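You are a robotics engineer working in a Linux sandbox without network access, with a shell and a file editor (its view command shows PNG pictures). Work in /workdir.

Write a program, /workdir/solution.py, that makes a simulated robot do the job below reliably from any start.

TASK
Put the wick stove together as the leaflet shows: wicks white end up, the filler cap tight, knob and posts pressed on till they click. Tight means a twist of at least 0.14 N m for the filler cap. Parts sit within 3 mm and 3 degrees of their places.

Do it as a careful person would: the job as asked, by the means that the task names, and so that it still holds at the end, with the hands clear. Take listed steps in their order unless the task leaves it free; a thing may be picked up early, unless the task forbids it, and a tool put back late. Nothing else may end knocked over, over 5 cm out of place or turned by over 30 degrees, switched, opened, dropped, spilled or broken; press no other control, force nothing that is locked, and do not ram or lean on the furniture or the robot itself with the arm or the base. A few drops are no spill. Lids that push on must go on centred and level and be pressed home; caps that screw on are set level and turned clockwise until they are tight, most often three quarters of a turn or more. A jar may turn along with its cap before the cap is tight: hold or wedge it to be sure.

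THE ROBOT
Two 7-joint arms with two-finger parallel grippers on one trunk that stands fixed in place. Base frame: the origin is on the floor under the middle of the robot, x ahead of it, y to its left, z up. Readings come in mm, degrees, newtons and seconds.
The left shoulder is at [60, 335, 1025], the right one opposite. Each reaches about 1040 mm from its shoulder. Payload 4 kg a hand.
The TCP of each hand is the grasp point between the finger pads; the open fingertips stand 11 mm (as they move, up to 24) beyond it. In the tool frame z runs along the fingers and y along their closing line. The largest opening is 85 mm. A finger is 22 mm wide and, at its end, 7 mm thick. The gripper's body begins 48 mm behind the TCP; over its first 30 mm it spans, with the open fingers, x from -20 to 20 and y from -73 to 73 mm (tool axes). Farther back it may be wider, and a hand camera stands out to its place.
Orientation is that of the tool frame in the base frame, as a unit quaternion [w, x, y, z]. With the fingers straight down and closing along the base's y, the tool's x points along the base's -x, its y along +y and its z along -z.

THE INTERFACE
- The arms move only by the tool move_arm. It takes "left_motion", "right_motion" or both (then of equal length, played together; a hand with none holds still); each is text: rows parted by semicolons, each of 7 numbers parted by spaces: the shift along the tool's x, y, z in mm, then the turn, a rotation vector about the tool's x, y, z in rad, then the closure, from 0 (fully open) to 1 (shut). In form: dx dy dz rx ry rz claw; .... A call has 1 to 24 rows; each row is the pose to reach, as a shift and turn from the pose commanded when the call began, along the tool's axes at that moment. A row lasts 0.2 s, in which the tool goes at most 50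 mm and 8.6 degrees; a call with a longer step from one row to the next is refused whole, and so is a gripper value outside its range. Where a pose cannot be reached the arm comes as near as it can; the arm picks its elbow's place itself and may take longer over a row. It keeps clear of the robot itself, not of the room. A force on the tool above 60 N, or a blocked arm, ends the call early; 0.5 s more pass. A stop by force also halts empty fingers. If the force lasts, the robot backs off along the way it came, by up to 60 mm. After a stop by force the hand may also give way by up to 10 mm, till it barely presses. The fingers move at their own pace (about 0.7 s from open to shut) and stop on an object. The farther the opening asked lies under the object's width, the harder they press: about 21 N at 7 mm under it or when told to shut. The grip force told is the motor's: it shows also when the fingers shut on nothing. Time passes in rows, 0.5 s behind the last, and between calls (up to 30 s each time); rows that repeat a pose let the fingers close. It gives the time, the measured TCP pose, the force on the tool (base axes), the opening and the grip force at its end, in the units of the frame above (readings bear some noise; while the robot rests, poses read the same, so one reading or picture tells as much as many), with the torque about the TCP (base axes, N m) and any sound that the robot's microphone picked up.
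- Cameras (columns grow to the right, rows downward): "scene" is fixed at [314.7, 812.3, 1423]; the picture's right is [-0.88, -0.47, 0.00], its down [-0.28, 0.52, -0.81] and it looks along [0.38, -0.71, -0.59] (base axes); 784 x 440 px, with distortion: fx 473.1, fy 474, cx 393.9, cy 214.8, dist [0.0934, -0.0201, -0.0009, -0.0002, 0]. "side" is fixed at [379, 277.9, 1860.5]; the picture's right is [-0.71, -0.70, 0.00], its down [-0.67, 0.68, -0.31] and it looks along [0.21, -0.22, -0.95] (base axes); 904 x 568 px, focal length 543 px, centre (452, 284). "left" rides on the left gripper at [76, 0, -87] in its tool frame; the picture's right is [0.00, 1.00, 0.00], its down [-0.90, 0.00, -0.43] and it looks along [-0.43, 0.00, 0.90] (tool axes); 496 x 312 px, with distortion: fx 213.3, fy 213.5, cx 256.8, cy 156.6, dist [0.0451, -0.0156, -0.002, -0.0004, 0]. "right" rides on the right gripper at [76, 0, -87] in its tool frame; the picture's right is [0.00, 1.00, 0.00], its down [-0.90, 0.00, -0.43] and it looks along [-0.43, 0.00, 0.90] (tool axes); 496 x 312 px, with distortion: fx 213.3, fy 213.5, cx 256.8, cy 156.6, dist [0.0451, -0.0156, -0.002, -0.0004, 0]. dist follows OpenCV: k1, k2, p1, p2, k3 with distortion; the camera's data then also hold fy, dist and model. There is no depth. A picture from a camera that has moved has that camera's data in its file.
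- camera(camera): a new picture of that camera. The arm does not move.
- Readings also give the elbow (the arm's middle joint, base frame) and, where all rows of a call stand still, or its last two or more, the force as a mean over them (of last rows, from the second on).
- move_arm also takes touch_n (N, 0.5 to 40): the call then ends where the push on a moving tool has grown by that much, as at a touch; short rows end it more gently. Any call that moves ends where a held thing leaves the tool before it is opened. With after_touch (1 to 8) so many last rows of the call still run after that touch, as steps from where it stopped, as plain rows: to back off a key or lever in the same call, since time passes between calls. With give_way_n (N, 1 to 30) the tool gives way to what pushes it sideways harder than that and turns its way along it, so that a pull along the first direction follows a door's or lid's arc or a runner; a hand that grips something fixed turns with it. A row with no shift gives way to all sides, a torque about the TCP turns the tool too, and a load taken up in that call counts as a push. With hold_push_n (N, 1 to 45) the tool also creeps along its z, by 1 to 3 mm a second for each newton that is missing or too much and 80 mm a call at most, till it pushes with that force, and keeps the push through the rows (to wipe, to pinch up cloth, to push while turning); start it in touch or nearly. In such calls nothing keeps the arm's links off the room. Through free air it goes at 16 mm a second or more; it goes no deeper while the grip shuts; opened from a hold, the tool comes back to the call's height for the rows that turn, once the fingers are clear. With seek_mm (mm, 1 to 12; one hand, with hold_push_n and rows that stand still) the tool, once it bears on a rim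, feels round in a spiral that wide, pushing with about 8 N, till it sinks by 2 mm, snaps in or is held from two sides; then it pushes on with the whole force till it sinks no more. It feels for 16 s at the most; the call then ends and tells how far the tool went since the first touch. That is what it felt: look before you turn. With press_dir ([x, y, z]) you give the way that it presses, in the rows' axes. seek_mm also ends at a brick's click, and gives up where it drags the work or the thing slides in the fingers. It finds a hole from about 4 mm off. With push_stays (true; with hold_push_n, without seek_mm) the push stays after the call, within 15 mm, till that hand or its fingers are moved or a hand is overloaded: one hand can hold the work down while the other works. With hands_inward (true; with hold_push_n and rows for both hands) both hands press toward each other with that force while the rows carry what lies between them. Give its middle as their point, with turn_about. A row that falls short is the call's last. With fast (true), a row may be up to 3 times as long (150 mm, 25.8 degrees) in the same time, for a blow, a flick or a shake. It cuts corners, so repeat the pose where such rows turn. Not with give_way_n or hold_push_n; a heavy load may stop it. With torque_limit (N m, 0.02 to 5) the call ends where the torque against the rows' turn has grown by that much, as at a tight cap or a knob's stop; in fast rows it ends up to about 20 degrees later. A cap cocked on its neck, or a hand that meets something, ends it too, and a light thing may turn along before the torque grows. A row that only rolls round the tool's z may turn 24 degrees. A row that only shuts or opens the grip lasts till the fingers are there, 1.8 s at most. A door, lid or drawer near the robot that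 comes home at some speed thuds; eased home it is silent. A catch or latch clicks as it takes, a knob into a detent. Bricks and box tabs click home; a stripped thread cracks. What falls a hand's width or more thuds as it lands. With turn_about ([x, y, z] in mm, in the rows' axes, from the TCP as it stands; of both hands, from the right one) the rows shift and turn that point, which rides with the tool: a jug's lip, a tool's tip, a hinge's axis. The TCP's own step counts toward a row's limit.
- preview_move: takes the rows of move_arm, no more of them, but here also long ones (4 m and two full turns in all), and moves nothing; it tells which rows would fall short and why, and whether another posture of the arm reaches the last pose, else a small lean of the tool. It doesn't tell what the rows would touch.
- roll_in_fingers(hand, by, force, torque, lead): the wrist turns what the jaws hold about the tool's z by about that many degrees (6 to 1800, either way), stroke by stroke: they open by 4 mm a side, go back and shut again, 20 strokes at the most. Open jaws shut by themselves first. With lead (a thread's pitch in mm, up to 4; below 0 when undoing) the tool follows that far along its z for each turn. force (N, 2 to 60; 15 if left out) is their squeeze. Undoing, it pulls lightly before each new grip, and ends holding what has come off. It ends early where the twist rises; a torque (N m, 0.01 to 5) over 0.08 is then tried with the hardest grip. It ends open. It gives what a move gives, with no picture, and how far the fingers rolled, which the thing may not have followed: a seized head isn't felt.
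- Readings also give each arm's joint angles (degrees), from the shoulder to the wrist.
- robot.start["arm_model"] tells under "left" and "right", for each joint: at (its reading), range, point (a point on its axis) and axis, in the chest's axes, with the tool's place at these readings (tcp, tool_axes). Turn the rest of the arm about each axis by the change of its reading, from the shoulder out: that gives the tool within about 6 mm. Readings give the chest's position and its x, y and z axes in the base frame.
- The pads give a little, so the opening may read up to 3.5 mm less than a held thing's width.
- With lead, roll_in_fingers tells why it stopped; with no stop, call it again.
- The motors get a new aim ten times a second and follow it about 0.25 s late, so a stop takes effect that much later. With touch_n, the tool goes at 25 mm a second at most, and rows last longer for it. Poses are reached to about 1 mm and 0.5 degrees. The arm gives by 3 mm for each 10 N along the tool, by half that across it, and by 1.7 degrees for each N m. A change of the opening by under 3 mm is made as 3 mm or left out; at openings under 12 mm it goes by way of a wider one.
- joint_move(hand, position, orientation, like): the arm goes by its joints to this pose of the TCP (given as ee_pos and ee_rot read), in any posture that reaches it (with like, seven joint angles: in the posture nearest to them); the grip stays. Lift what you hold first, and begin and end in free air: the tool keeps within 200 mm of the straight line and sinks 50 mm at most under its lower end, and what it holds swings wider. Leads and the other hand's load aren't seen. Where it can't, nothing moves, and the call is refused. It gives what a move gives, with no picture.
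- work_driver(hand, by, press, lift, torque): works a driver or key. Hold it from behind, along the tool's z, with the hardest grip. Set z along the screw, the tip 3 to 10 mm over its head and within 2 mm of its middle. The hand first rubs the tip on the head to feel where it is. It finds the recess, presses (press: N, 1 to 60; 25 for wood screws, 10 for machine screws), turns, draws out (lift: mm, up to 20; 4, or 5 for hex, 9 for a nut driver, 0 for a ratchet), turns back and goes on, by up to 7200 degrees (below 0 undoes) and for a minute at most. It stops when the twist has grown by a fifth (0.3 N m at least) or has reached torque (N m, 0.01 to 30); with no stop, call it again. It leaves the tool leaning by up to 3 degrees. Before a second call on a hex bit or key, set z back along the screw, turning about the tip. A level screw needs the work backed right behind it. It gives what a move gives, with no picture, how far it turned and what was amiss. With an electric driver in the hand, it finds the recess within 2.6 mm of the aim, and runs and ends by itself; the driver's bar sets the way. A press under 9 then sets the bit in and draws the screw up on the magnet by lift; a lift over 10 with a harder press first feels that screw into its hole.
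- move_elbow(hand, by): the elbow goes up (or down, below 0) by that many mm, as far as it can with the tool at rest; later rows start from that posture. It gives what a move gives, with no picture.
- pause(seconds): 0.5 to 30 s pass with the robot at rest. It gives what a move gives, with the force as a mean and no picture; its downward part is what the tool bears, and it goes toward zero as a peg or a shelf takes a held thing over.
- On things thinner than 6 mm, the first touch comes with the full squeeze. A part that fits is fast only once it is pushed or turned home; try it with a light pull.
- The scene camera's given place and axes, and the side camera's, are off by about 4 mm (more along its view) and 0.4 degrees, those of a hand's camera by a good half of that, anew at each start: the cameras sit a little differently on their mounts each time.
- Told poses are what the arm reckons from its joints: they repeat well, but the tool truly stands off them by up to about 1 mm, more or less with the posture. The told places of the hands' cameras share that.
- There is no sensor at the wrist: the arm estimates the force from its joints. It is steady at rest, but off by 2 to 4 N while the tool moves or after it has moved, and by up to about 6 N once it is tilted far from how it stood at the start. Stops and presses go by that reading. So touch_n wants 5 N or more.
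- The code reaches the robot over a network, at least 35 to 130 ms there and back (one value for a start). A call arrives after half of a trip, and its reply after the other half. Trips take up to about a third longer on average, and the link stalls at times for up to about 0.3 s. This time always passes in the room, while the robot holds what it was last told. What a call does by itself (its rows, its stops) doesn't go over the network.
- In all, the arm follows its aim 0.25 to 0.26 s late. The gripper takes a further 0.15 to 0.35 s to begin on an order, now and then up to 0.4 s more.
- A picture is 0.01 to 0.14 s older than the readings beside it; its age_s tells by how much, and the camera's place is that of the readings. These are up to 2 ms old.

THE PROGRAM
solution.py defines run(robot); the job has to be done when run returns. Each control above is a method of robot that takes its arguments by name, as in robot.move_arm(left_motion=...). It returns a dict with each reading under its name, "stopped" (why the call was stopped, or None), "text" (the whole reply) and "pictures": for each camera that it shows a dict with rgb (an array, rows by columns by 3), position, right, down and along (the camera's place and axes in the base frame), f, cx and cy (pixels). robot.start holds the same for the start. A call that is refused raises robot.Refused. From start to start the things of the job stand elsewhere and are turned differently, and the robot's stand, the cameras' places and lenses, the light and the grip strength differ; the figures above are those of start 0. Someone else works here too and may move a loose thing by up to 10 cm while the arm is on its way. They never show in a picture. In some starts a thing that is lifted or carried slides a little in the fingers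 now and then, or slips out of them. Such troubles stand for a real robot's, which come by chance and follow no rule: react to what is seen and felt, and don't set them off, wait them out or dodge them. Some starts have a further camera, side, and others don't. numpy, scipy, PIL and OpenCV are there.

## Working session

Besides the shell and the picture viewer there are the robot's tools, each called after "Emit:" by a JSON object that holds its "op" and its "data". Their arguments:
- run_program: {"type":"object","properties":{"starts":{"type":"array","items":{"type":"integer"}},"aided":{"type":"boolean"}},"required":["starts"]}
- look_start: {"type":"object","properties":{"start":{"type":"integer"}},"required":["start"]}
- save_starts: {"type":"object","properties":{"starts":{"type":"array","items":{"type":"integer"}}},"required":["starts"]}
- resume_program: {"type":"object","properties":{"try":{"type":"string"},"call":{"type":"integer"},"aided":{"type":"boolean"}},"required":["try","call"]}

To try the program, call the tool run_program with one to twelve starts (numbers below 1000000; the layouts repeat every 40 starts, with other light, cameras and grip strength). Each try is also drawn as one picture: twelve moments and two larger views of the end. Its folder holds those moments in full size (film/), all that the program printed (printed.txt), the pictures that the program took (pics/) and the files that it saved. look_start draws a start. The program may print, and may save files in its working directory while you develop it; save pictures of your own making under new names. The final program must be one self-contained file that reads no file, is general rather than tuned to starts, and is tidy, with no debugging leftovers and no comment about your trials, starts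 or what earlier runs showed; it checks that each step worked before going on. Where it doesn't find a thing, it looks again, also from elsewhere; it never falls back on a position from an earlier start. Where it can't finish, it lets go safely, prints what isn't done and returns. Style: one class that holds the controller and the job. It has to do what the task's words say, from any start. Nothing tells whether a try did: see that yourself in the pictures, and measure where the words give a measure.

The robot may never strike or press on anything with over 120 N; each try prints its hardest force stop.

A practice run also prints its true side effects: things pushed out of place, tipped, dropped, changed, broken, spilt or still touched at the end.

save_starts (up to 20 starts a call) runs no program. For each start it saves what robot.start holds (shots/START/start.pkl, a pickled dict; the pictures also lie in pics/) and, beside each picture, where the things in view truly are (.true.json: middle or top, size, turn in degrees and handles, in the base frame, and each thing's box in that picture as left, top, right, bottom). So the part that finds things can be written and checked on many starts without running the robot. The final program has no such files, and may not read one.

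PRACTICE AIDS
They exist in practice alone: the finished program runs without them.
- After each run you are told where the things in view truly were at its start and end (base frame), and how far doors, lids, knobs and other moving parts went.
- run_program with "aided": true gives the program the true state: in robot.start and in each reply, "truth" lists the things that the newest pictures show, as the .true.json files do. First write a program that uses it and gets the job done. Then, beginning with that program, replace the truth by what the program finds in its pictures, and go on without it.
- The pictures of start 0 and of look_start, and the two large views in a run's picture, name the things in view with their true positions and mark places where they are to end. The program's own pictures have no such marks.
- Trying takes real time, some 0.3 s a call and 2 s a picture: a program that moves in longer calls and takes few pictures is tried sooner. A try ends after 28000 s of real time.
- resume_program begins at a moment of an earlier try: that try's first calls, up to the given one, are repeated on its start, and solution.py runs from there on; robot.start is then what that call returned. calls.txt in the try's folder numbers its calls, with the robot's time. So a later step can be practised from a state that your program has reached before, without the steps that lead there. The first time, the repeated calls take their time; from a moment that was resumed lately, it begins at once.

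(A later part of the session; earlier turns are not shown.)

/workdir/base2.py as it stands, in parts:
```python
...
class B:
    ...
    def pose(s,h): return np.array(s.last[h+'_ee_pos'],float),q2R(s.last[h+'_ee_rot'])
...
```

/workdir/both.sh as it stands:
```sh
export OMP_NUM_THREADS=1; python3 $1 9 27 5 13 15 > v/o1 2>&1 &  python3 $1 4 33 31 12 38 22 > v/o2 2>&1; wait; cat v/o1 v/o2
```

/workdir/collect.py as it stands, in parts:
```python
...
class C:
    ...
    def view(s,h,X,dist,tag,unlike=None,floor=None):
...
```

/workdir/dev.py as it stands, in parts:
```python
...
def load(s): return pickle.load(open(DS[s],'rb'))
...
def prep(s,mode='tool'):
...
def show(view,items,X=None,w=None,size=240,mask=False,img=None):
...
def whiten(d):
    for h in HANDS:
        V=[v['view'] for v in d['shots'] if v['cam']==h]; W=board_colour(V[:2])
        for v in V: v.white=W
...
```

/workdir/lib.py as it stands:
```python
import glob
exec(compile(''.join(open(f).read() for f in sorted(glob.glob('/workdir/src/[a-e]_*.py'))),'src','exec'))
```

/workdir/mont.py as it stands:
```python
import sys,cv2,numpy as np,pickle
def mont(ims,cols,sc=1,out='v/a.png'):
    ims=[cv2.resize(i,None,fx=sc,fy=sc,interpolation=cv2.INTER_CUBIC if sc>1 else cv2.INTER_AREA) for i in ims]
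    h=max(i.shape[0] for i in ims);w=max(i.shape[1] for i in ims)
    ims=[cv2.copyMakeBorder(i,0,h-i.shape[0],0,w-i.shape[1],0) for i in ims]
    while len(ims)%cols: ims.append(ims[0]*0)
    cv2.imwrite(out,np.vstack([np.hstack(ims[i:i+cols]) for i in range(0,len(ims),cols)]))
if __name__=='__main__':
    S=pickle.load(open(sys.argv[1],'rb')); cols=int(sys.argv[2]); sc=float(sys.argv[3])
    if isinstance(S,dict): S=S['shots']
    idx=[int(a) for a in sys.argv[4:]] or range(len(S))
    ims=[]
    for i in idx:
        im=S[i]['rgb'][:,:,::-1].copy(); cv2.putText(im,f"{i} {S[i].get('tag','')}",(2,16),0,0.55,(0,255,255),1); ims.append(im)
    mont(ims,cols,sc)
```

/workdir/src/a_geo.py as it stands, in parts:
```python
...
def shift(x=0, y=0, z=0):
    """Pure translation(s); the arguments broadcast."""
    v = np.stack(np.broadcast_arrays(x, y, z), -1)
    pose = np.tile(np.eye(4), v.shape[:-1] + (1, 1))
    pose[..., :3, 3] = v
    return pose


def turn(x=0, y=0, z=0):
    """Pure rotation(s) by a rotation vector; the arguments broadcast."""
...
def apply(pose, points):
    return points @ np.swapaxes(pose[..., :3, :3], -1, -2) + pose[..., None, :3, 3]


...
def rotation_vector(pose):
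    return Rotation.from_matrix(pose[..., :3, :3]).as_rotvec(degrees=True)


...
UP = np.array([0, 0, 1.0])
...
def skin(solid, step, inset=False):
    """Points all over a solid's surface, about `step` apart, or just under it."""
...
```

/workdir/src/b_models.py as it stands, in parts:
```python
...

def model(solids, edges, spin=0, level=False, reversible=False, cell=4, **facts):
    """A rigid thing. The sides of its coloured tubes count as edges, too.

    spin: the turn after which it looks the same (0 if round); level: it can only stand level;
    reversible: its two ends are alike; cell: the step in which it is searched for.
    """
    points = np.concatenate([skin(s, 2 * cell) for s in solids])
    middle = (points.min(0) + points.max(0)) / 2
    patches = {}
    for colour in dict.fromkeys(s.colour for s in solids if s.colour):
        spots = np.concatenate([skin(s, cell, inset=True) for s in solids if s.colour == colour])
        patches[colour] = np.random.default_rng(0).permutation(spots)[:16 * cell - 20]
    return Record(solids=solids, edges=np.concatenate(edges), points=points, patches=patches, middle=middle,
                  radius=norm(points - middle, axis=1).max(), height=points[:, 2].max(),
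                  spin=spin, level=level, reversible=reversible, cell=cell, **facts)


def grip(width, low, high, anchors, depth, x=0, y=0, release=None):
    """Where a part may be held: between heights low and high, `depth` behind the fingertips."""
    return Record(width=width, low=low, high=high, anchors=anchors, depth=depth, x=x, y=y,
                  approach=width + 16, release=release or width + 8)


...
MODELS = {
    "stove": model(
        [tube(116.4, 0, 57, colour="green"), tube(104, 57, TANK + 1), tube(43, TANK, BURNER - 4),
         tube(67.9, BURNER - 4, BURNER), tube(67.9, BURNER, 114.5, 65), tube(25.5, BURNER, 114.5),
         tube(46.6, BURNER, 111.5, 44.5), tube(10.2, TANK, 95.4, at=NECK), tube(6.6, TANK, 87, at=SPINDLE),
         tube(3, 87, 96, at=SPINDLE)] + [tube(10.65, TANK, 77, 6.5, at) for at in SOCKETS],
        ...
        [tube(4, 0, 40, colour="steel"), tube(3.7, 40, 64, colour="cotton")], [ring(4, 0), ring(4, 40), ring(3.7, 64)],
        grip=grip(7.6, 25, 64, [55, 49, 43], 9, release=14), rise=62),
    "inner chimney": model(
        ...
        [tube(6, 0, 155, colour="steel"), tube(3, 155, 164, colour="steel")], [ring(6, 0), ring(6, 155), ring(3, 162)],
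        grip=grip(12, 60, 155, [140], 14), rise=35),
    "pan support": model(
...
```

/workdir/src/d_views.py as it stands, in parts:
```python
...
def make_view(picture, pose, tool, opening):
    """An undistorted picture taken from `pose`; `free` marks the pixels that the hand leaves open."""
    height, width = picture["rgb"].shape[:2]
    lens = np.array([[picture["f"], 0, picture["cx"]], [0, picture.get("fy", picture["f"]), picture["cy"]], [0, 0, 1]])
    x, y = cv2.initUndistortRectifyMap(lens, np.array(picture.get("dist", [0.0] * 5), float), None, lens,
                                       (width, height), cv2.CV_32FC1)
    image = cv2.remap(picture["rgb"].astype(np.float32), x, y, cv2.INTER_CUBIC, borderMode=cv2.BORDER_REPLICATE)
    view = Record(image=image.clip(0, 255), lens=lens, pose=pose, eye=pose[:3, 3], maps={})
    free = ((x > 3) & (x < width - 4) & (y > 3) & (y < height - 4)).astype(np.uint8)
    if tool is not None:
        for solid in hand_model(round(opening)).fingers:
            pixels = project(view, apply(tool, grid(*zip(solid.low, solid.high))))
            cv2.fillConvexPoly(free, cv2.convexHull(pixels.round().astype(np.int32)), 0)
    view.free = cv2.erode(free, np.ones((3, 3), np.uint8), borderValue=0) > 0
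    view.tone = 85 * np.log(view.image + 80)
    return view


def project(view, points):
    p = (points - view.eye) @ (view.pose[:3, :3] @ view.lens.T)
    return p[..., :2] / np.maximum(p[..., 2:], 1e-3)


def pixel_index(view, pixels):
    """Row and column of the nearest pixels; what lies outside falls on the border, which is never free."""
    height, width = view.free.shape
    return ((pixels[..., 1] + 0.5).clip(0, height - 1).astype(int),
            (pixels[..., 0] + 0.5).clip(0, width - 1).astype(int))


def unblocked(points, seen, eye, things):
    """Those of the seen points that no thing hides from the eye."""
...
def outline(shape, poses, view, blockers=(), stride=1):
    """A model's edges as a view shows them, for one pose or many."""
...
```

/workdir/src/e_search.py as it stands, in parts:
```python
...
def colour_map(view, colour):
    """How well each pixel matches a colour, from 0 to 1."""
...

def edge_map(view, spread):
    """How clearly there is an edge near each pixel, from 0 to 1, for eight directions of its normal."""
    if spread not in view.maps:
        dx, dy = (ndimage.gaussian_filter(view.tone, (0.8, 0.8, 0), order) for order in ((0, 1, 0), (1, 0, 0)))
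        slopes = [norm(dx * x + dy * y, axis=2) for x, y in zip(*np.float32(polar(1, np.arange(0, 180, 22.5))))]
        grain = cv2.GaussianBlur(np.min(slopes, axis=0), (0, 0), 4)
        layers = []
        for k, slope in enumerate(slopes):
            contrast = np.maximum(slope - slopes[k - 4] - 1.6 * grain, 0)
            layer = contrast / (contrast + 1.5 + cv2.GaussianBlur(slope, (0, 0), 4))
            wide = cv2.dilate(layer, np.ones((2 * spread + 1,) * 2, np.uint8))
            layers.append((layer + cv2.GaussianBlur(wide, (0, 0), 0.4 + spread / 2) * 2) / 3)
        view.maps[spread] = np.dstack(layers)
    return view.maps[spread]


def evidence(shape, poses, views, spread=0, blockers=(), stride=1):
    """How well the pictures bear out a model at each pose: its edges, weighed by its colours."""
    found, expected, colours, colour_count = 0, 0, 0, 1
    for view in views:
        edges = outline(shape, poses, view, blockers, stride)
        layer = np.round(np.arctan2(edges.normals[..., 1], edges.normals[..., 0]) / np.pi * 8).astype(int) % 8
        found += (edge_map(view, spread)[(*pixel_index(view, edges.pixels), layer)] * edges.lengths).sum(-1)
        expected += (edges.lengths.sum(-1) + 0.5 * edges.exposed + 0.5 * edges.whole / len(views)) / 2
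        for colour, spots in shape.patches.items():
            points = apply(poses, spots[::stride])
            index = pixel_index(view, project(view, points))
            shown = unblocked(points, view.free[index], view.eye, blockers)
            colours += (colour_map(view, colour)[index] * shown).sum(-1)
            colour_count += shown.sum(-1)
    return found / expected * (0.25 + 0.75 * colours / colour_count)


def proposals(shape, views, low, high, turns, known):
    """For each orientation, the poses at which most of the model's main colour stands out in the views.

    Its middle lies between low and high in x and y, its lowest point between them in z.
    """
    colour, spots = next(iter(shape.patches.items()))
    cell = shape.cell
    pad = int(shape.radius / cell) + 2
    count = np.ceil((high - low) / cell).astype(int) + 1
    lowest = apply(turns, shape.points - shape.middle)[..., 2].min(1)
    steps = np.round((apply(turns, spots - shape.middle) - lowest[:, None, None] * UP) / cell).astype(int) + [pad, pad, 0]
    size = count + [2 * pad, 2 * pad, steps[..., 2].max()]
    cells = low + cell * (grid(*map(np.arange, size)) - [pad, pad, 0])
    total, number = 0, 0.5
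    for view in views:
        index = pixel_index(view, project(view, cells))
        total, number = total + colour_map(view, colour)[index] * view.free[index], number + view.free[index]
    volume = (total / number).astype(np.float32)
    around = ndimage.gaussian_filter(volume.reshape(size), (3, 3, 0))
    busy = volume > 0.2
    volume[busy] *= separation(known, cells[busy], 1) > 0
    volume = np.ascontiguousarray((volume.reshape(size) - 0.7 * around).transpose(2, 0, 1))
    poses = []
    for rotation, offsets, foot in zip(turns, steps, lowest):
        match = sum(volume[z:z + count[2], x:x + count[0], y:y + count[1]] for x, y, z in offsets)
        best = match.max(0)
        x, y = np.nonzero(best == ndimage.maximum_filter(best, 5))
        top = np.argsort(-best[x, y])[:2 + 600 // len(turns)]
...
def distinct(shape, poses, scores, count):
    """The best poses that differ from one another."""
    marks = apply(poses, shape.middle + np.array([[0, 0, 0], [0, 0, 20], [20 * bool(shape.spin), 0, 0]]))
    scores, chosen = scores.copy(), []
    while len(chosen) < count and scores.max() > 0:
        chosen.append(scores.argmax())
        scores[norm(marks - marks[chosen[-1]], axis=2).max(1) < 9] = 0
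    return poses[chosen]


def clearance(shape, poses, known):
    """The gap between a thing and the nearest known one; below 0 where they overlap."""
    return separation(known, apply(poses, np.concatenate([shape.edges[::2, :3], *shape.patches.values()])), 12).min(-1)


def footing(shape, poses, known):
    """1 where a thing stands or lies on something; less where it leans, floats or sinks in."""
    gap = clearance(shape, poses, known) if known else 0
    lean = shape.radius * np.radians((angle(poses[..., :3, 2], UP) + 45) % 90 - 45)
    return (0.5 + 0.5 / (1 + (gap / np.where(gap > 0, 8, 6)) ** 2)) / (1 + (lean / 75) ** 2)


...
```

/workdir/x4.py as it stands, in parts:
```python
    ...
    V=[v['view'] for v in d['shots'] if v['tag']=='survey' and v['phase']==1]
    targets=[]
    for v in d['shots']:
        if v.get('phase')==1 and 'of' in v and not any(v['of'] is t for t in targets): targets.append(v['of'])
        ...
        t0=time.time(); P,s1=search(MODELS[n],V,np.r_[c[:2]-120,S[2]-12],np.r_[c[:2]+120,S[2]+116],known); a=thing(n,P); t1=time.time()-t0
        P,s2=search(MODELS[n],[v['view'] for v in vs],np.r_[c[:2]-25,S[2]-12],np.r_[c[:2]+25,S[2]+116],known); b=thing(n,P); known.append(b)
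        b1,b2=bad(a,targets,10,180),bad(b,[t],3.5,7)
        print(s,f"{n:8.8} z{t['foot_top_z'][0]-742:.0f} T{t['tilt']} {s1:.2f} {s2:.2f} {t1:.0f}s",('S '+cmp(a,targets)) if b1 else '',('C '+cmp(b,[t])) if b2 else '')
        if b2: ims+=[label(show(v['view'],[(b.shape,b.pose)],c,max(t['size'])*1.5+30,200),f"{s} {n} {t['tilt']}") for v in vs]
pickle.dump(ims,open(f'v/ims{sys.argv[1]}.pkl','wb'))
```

View /workdir/v/a.png

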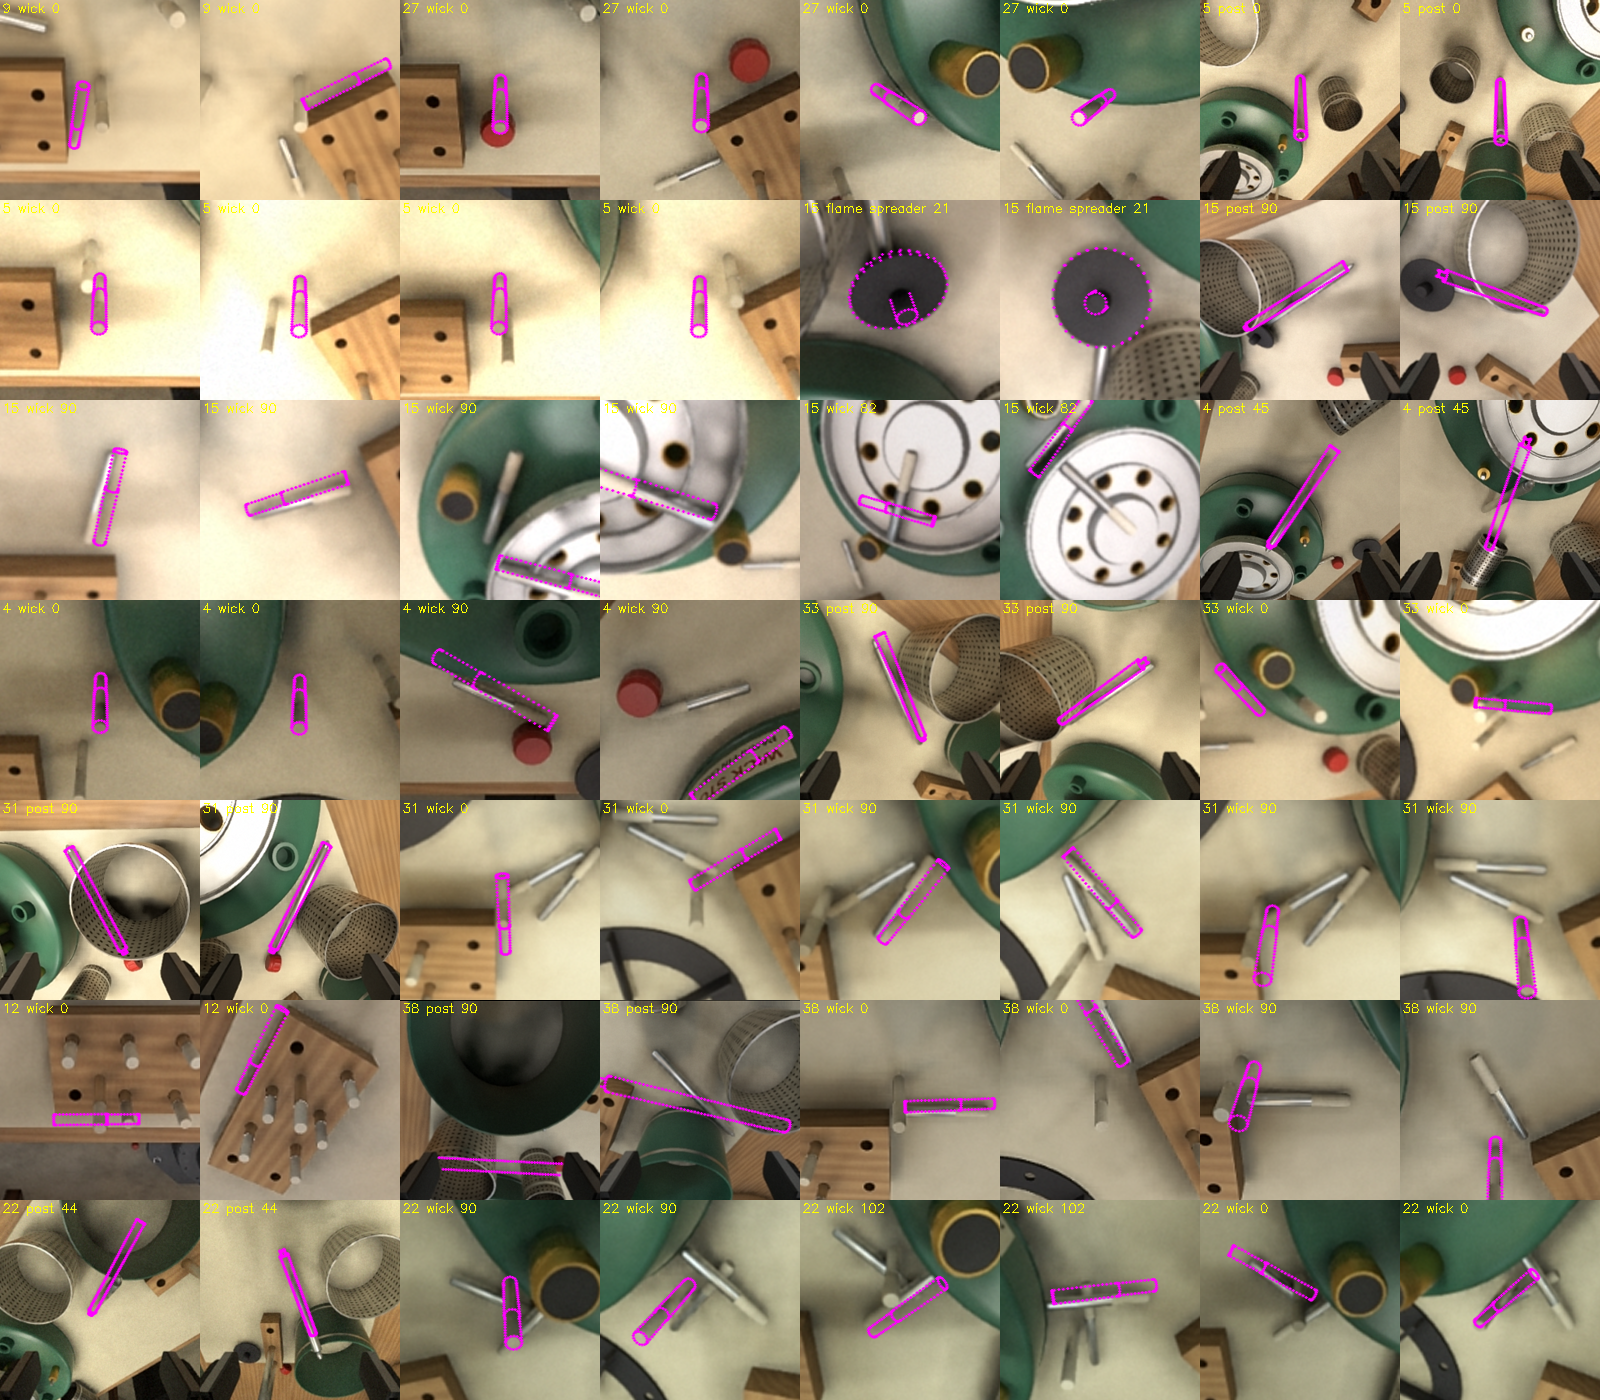

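```bash
cd /workdir; cat > x5.py <<'EOF'
from dev import *
for s in (9,15,4,31,22):
    d=load(s)
    for t in d['truth'][1]:
        if t['tilt'] and t['name'] in('stove wick','support post'): print(s,{k:v for k,v in t.items()})
ims=[]
for s,idx in ((15,None),(31,None),(4,None),(12,None)):
    d=prep(s); whiten(d)
    vs=[v for v in d['shots'] if v.get('phase')==1 and v['tag']=='stove wick'][::2][:2]+[v for v in d['shots'] if v.get('phase')==1 and v['tag']=='survey'][1:2]
    for v in vs[1:]:
        w=v['view']; k=int(24*213/norm(w.eye-v['of']['centre']) if 'of' in v else 13)|1
        sm=cv2.GaussianBlur(w.image,(0,0),0.7); bg=cv2.medianBlur(sm.astype(np.uint8),k).astype(np.float32)
        df=np.log((sm+40)/(bg+40)); m=df.mean(2); c=norm(df-m[...,None],axis=2); f=np.hypot(m,2*c)
        ims+=[show(w,[])[:260,48:448],show(w,[],img=f/(f+.1))[:260,48:448]]
mont(ims,4)
EOF
python3 x5.py
```

```text
9 {'name': 'stove wick', 'centre': [568.0, 337.0, 746.0], 'size': [8.0, 8.0, 64.0], 'yaw': -14.0, 'tilt': 90, 'foot_top_z': [741.0, 751.0]}
15 {'name': 'stove wick', 'centre': [586.0, 258.0, 746.0], 'size': [8.0, 8.0, 64.0], 'yaw': 78.0, 'tilt': 90, 'foot_top_z': [742.0, 751.0]}
15 {'name': 'stove wick', 'centre': [643.0, 106.0, 861.0], 'size': [8.0, 8.0, 64.0], 'yaw': -143.0, 'tilt': 82, 'foot_top_z': [851.0, 870.0]}
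15 {'name': 'stove wick', 'centre': [630.0, 141.0, 808.0], 'size': [8.0, 8.0, 64.0], 'yaw': -46.0, 'tilt': 90, 'foot_top_z': [802.0, 814.0]}
15 {'name': 'support post', 'centre': [694.0, -168.0, 748.0], 'size': [12.0, 12.0, 165.0], 'yaw': -157.0, 'tilt': 90, 'foot_top_z': [741.0, 755.0]}
4 {'name': 'stove wick', 'centre': [462.0, 45.0, 746.0], 'size': [8.0, 8.0, 64.0], 'yaw': -27.0, 'tilt': 90, 'foot_top_z': [741.0, 751.0]}
4 {'name': 'support post', 'centre': [596.0, -93.0, 804.0], 'size': [12.0, 12.0, 165.0], 'yaw': -93.0, 'tilt': 45, 'foot_top_z': [741.0, 867.0]}
31 {'name': 'stove wick', 'centre': [511.0, 196.0, 746.0], 'size': [8.0, 8.0, 64.0], 'yaw': -123.0, 'tilt': 90, 'foot_top_z': [741.0, 751.0]}
31 {'name': 'stove wick', 'centre': [518.0, 216.0, 746.0], 'size': [8.0, 8.0, 64.0], 'yaw': -148.0, 'tilt': 90, 'foot_top_z': [741.0, 751.0]}
31 {'name': 'support post', 'centre': [662.0, -71.0, 748.0], 'size': [12.0, 12.0, 165.0], 'yaw': 123.0, 'tilt': 90, 'foot_top_z': [741.0, 755.0]}
22 {'name': 'stove wick', 'centre': [524.0, 97.0, 746.0], 'size': [8.0, 8.0, 64.0], 'yaw': -41.0, 'tilt': 90, 'foot_top_z': [742.0, 750.0]}
22 {'name': 'stove wick', 'centre': [504.0, 85.0, 752.0], 'size': [8.0, 8.0, 64.0], 'yaw': -172.0, 'tilt': 102, 'foot_top_z': [741.0, 764.0]}
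22 {'name': 'support post', 'centre': [606.0, -257.0, 804.0], 'size': [12.0, 12.0, 165.0], 'yaw': -80.0, 'tilt': 44, 'foot_top_z': [740.0, 868.0]}
```

View /workdir/v/a.png

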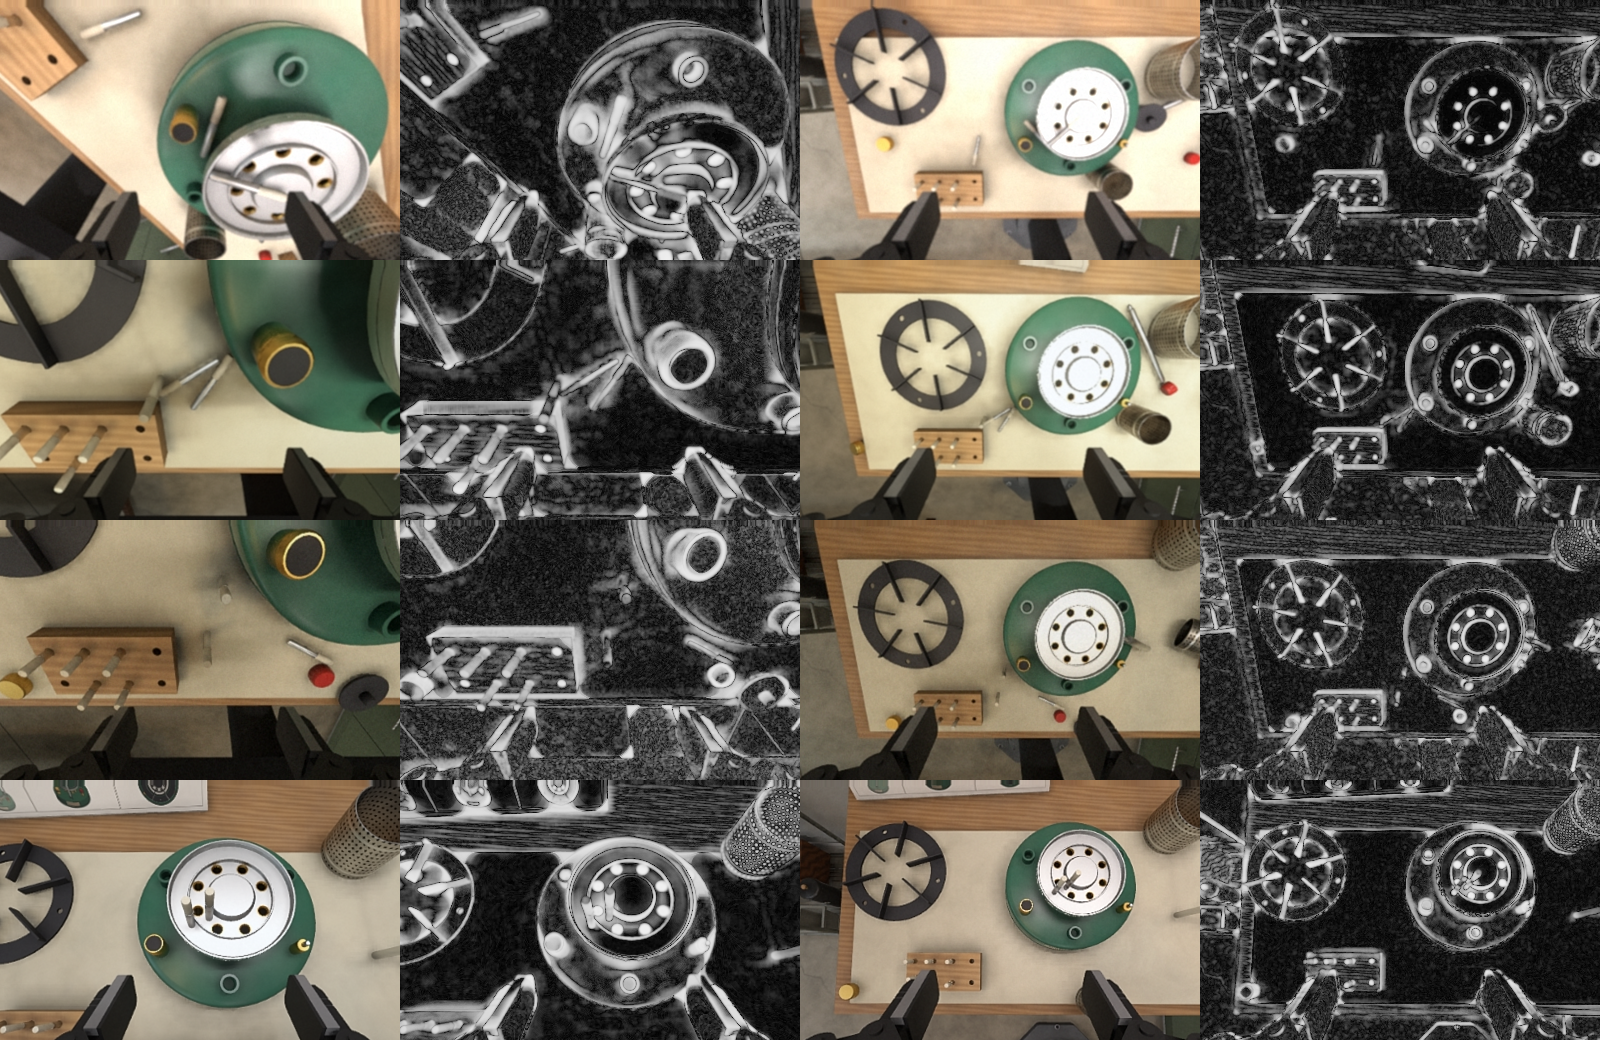

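```bash
cd /workdir; cat > x5.py <<'EOF'
from dev import *
def change(view,old):
    H=view.lens@old.pose[:3,:3].T@view.pose[:3,:3]
    n=view.pose[:3,:3].T@UP; t=old.pose[:3,:3].T@(view.eye-old.eye)
    H=view.lens@(old.pose[:3,:3].T@view.pose[:3,:3]+np.outer(t,n)/(770-view.eye[2]))@inv(view.lens)
    a=cv2.GaussianBlur(view.tone,(0,0),0.9); b=cv2.GaussianBlur(cv2.warpPerspective(old.tone,H,a.shape[1::-1],flags=cv2.INTER_CUBIC|cv2.WARP_INVERSE_MAP,borderMode=cv2.BORDER_REPLICATE),(0,0),0.9)
    df=a-b; df-=np.median(df[view.free],0)
    g=np.hypot(cv2.Sobel(b,-1,1,0),cv2.Sobel(b,-1,0,1))/8
    noise=np.median(norm(df,axis=2)[view.free])
    f=np.maximum(norm(df,axis=2)-1.5*noise-0.5*norm(g,axis=2),0)
    return f/(f+2*noise+1),noise
ims=[]
for s in (15,31,4,12,38,33):
    d=prep(s); whiten(d); V=[v['view'] for v in d['shots'] if v['tag']=='survey']
    for i in (1,3):
        D=inv(V[i].pose)@V[i+4].pose; f,n=change(V[i+4],V[i]); print(s,D[:3,3],rotation_vector(D),round(n,2))
        ims+=[show(V[i+4],[])[:260,48:448],show(V[i],[],img=f)[:260,48:448]]
mont(ims,4)
EOF
python3 x5.py
```

```text
15 [ 0.57 -1.17  0.61] [-0.38 -0.17  0.22] 0.96
15 [0.35 0.66 0.85] [ 0.25 -0.07 -0.13] 1.01
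31 [-0.69 -0.97  1.1 ] [-0.02 -0.04 -0.11] 0.85
31 [ 0.63  0.55 -0.35] [-0.01 -0.36  0.05] 1.36
4 [ 1.36 -0.41  2.45] [ 0.42 -0.44 -0.06] 1.47
4 [-0.2  -0.54 -0.08] [-0.26  0.09 -0.05] 1.43
12 [-0.76  0.87 -0.67] [-0.03 -0.14  0.3 ] 0.93
12 [-0.05 -0.63 -0.86] [-0.23 -0.08  0.31] 0.79
38 [-1.06  0.65  0.23] [ 0.05  0.21 -0.08] 1.55
38 [-0.58 -1.41  0.2 ] [-0.22  0.01  0.26] 1.08
33 [ 0.29  0.38 -0.29] [-0.1   0.11 -0.19] 1.07
33 [ 0.24 -0.57 -0.7 ] [-0.08 -0.04 -0.28] 1.34
```

View /workdir/v/a.png

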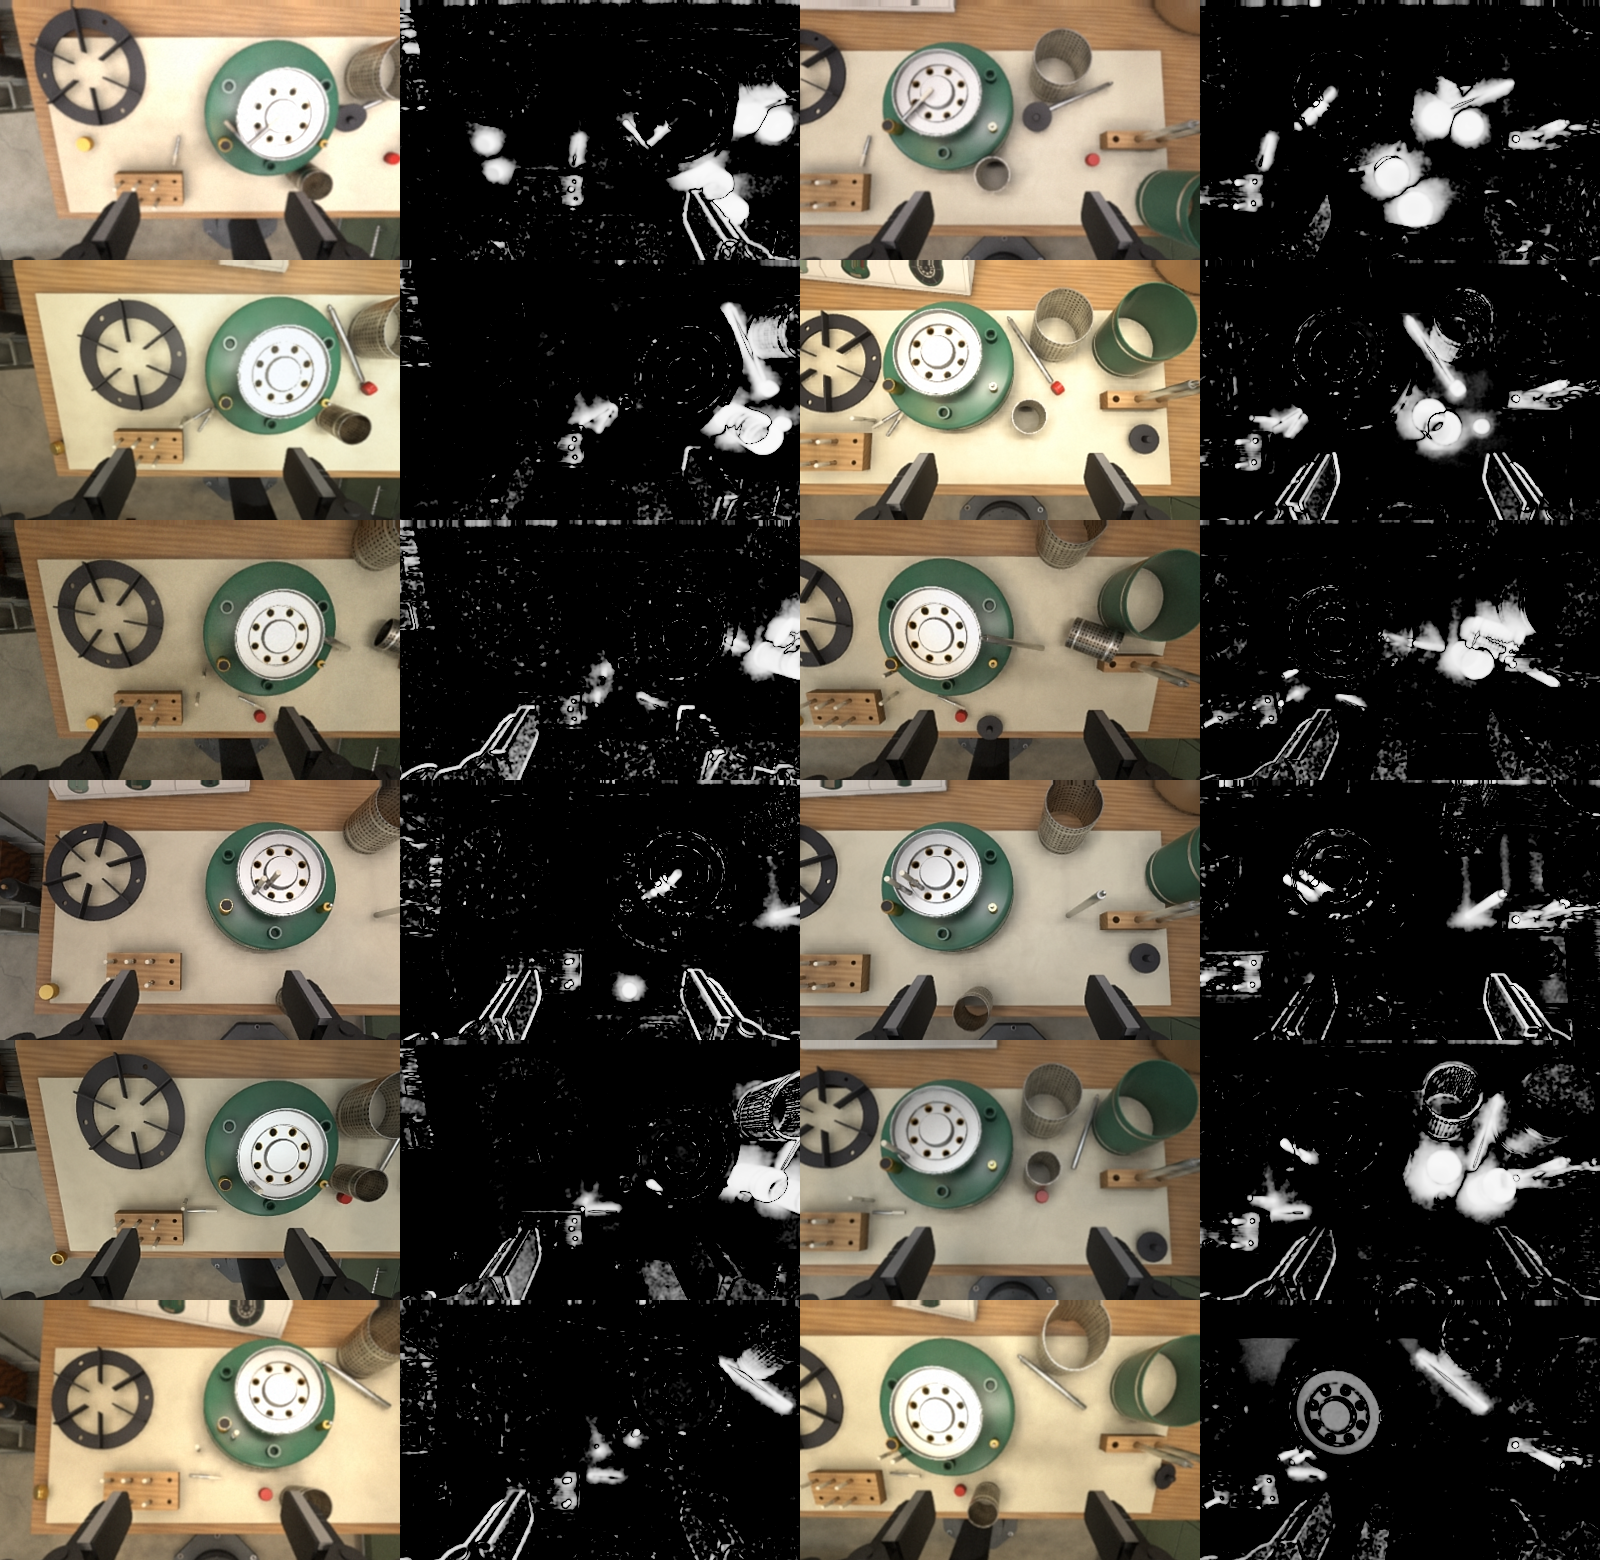

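```bash
cd /workdir; python3 - <<'EOF'
s=open('src/d_views.py').read()
s=s.replace("eye=pose[:3, 3], maps={})","eye=pose[:3, 3], maps={}, before=None)")
open('src/d_views.py','w').write(s)
s=open('src/e_search.py').read()
s=s.replace('''def edge_map(''','''def change_map(view):
    """How much each pixel differs from an earlier picture from the same place, from 0 to 1."""
    if "change" not in view.maps:
        old, level = view.before
        step = np.outer(view.eye - old.eye, UP) / (level - view.eye[2])
        warp = old.lens @ old.pose[:3, :3].T @ (np.eye(3) + step) @ view.pose[:3, :3] @ inv(view.lens)
        then = cv2.warpPerspective(old.tone, warp, view.free.shape[::-1], flags=cv2.INTER_CUBIC | cv2.WARP_INVERSE_MAP)
        now, then = (cv2.GaussianBlur(tone, (0, 0), 0.8) for tone in (view.tone, then))
        noise = np.median(norm(now - then - cv2.blur(now - then, (15, 15)), axis=2)[view.free])
        broad = cv2.medianBlur((128 + 2 * (now - then)).clip(0, 255).astype(np.uint8), 19) / np.float32(2) - 64
        slope = norm(np.hypot(*np.gradient(then, axis=(0, 1))), axis=2)
        change = np.maximum(norm(now - then - broad, axis=2) - 1.5 * noise - 0.4 * slope, 0)
        view.maps["change"] = change / (change + 2 * noise + 2)
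    return view.maps["change"]


def cue_map(shape, view):
    """What gives a thing away: its main colour or, for a thin shiny rod, that it wasn't there before."""
    if shape.rod:
        return change_map(view) if view.before else None
    return colour_map(view, shape.colour)


def edge_map(''')
i=s.index('def evidence('); j=s.index('def proposals')
s=s[:i]+'''def coverage(points, views, maps, blockers=()):
    """The mean of one map per view over the places where the views show some points."""
    total, count = 0, 0
    for view, values in zip(views, maps):
        if values is not None:
            index = pixel_index(view, project(view, points))
            shown = unblocked(points, view.free[index], view.eye, blockers)
            total, count = total + (values[index] * shown).sum(-1), count + shown.sum(-1)
    return total / (count + 0.4 * points.shape[-2])


def evidence(shape, poses, views, spread=0, blockers=(), stride=1):
    """How well the pictures bear out a model at each pose: its edges, weighed by its cue."""
    found, expected = 0, 0
    for view in views:
        edges = outline(shape, poses, view, blockers, stride)
        layer = np.round(np.arctan2(edges.normals[..., 1], edges.normals[..., 0]) / np.pi * 8).astype(int) % 8
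        found += (edge_map(view, spread)[(*pixel_index(view, edges.pixels), layer)] * edges.lengths).sum(-1)
        expected += (edges.lengths.sum(-1) + 0.5 * edges.exposed + 0.5 * edges.whole / len(views)) / 2
    maps = [cue_map(shape, view) for view in views]
    if all(values is None for values in maps):
        return found / expected
    cue = coverage(apply(poses, shape.spots[::stride]), views, maps, blockers)
    return found / expected * (2 * cue if shape.rod else 0.25 + 0.9 * cue)


'''+s[j:]
s=s.replace('''    colour, spots = next(iter(shape.patches.items()))
''','').replace("apply(turns, spots - shape.middle)","apply(turns, shape.spots - shape.middle)")
i=s.index("    total, number = 0, 0.5"); j=s.index("    around = ")
s=s[:i]+'''    volume = coverage(cells[:, None], views, [cue_map(shape, view) for view in views]).astype(np.float32)
'''+s[j:]
s=s.replace("*shape.patches.values()","shape.spots").replace("busy = volume > 0.2","busy = volume > 0.1")
s=s.replace('''    return pose


def search(''','''    return right_way_round(shape, pose, views, known) if shape.rod else pose


def right_way_round(shape, pose, views, known):
    """Slide a rod along its axis, either end first, to where its ends match the pictures best."""
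    ends = np.array([np.eye(4), shift(z=shape.height) @ turn(y=180)])
    poses = (pose @ shift(z=np.arange(-24, 25))[:, None] @ ends).reshape(-1, 4, 4)
    scores = evidence(shape, poses, views, 0, known) * footing(shape, poses, known) * np.where(poses[:, 2, 2] < -0.9, 0.7, 1)
    for solid in shape.solids:
        if shape.solids[1].colour == "cotton":
            cotton = coverage(apply(poses, skin(solid, 3, inset=True)), views, [colour_map(v, "cotton") for v in views], known)
            scores *= 1 + cotton if solid.colour == "cotton" else 2 - cotton
    return poses[scores.argmax()]


def search(''')
open('src/e_search.py','w').write(s)
s=open('src/b_models.py').read()
i=s.index("    patches = {}"); j=s.index("    return Record(solids=solids, edges")
s=s[:i]+'''    spots = np.concatenate([skin(s, cell, inset=True) for s in solids if s.colour] or [points])
    spots = np.random.default_rng(0).permutation(spots)[:16 * cell - 20]
'''+s[j:]
s=s.replace("patches=patches,","spots=spots, colour=solids[0].colour,").replace("reversible=False, cell=4,","reversible=False, rod=False, cell=4,").replace("reversible=reversible,","reversible=reversible, rod=rod,")
s=s.replace("grip=grip(7.6,","rod=True, grip=grip(7.6,").replace("grip=grip(12, 60","rod=True, grip=grip(12, 60")
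open('src/b_models.py','w').write(s)
s=open('x4.py').read()
s=s.replace("    targets=[]\n","    for a,b in zip(V,[v['view'] for v in d['shots'] if v['tag']=='survey']): a.before=(b,770)\n    targets=[]\n")
s=s.replace("search(MODELS[n],[v['view'] for v in vs],","search(MODELS[n],[v['view'] for v in vs]+V*MODELS[n].rod,")
s=s.replace("        if b2: ims","        if b2 or (b.shape.rod and t['tilt']): ims").replace("print(s,f\"{n:8.8}","if b.shape.rod: print(s,f\"{n:8.8}")
open('x4.py','w').write(s)
EOF
cat > ims.py <<'EOF'
from dev import *
import sys
mont(pickle.load(open('v/ims9.pkl','rb'))+pickle.load(open('v/ims4.pkl','rb')),int(sys.argv[1]))
EOF
sh both.sh x4.py; python3 ims.py 8
```

```text
9 post     z0 T0 0.56 0.62 3s  
9 wick     z-1 T90 0.61 0.39 3s  
9 wick     z0 T0 0.61 0.57 3s  
9 wick     z0 T0 0.39 0.56 3s  
27 post     z0 T0 0.75 0.73 3s  
27 wick     z0 T90 0.53 0.40 3s  
27 wick     z0 T0 0.55 0.53 3s  
27 wick     z0 T0 0.31 0.49 3s  
5 post     z0 T0 0.64 0.67 3s  
5 wick     z0 T0 0.59 0.53 3s  
5 wick     z0 T0 0.56 0.49 3s  
5 wick     z116 T0 0.54 0.60 3s S err [  0.92   1.16 -12.34] tilt 0/0 
13 post     z0 T0 0.44 0.46 3s  
13 wick     z62 T0 0.55 0.56 4s  
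13 wick     z-2 T90 0.45 0.40 3s S err [-40.83  38.    55.39] tilt 10/90 C err [ 3.25 -0.71  1.7 ] tilt 90/90
13 wick     z115 T90 0.38 0.42 4s  
15 post     z-1 T90 0.50 0.33 3s  
15 wick     z0 T90 0.61 0.37 3s  
15 wick     z60 T90 0.35 0.68 4s S err [ -3.27   3.38 -12.57] tilt 84/82 
15 wick     z109 T82 0.36 0.36 4s S err [ -2.89   2.94 -12.02] tilt 97/82 C err [-12.45  36.58 -44.26] tilt 90/82
4 post     z-1 T45 0.27 0.28 3s S err [  1.93 -87.88  15.84] tilt 90/45 C err [ 0.1  -3.07 -3.35] tilt 135/45
4 wick     z0 T0 0.68 0.47 4s  
4 wick     z0 T0 0.66 0.54 4s  
4 wick     z-1 T90 0.44 0.45 4s  C err [ 3.99 -1.67 -0.34] tilt 90/90
33 post     z-1 T90 0.54 0.47 4s  
33 wick     z0 T0 0.55 0.61 3s  
33 wick     z62 T0 0.56 0.53 3s  
33 wick     z0 T90 0.52 0.51 4s  C err [ 5.75 -2.03  0.53] tilt 90/90
31 post     z-1 T90 0.52 0.49 3s  C err [-1.71  4.75  2.06] tilt 90/90
31 wick     z0 T0 0.38 0.43 3s  
31 wick     z-1 T90 0.40 0.36 3s  C err [2.7  3.34 2.49] tilt 90/90
31 wick     z-1 T90 0.26 0.24 4s  C err [ -3.91 -17.94   5.09] tilt 82/90
12 post     z0 T0 0.71 0.73 3s  
12 wick     z25 T0 0.68 0.62 3s  
12 wick     z107 T0 0.59 0.59 3s  
12 wick     z107 T0 0.57 0.59 4s  
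38 post     z-1 T90 0.40 0.49 3s  C err [-1.16  5.04 -0.11] tilt 90/90
38 wick     z0 T0 0.56 0.60 3s  C err [-18.78 -34.89 -28.46] tilt 90/0
38 wick     z-2 T90 0.57 0.63 3s  C err [23.91 34.51 27.85] tilt 0/90
38 wick     z107 T0 0.57 0.56 4s  
22 post     z-2 T44 0.35 0.29 3s S err [ -2.63 -16.21 -32.46] tilt 72/44 C err [ -3.17 -13.61 -33.92] tilt 74/44
22 wick     z0 T90 0.38 0.38 3s S err [-36.5  -93.37  22.68] tilt 100/102 C err [ 7.79 -8.44 28.29] tilt 0/90
22 wick     z-1 T102 0.36 0.33 3s S err [-35.94 -92.    24.05] tilt 102/102 C err [ 6.28 -0.27 -5.26] tilt 90/102
22 wick     z0 T0 0.38 0.21 3s S err [-36.94 -94.97  21.66] tilt 95/102 C err [ -4.75 -16.51   4.79] tilt 32/0
```

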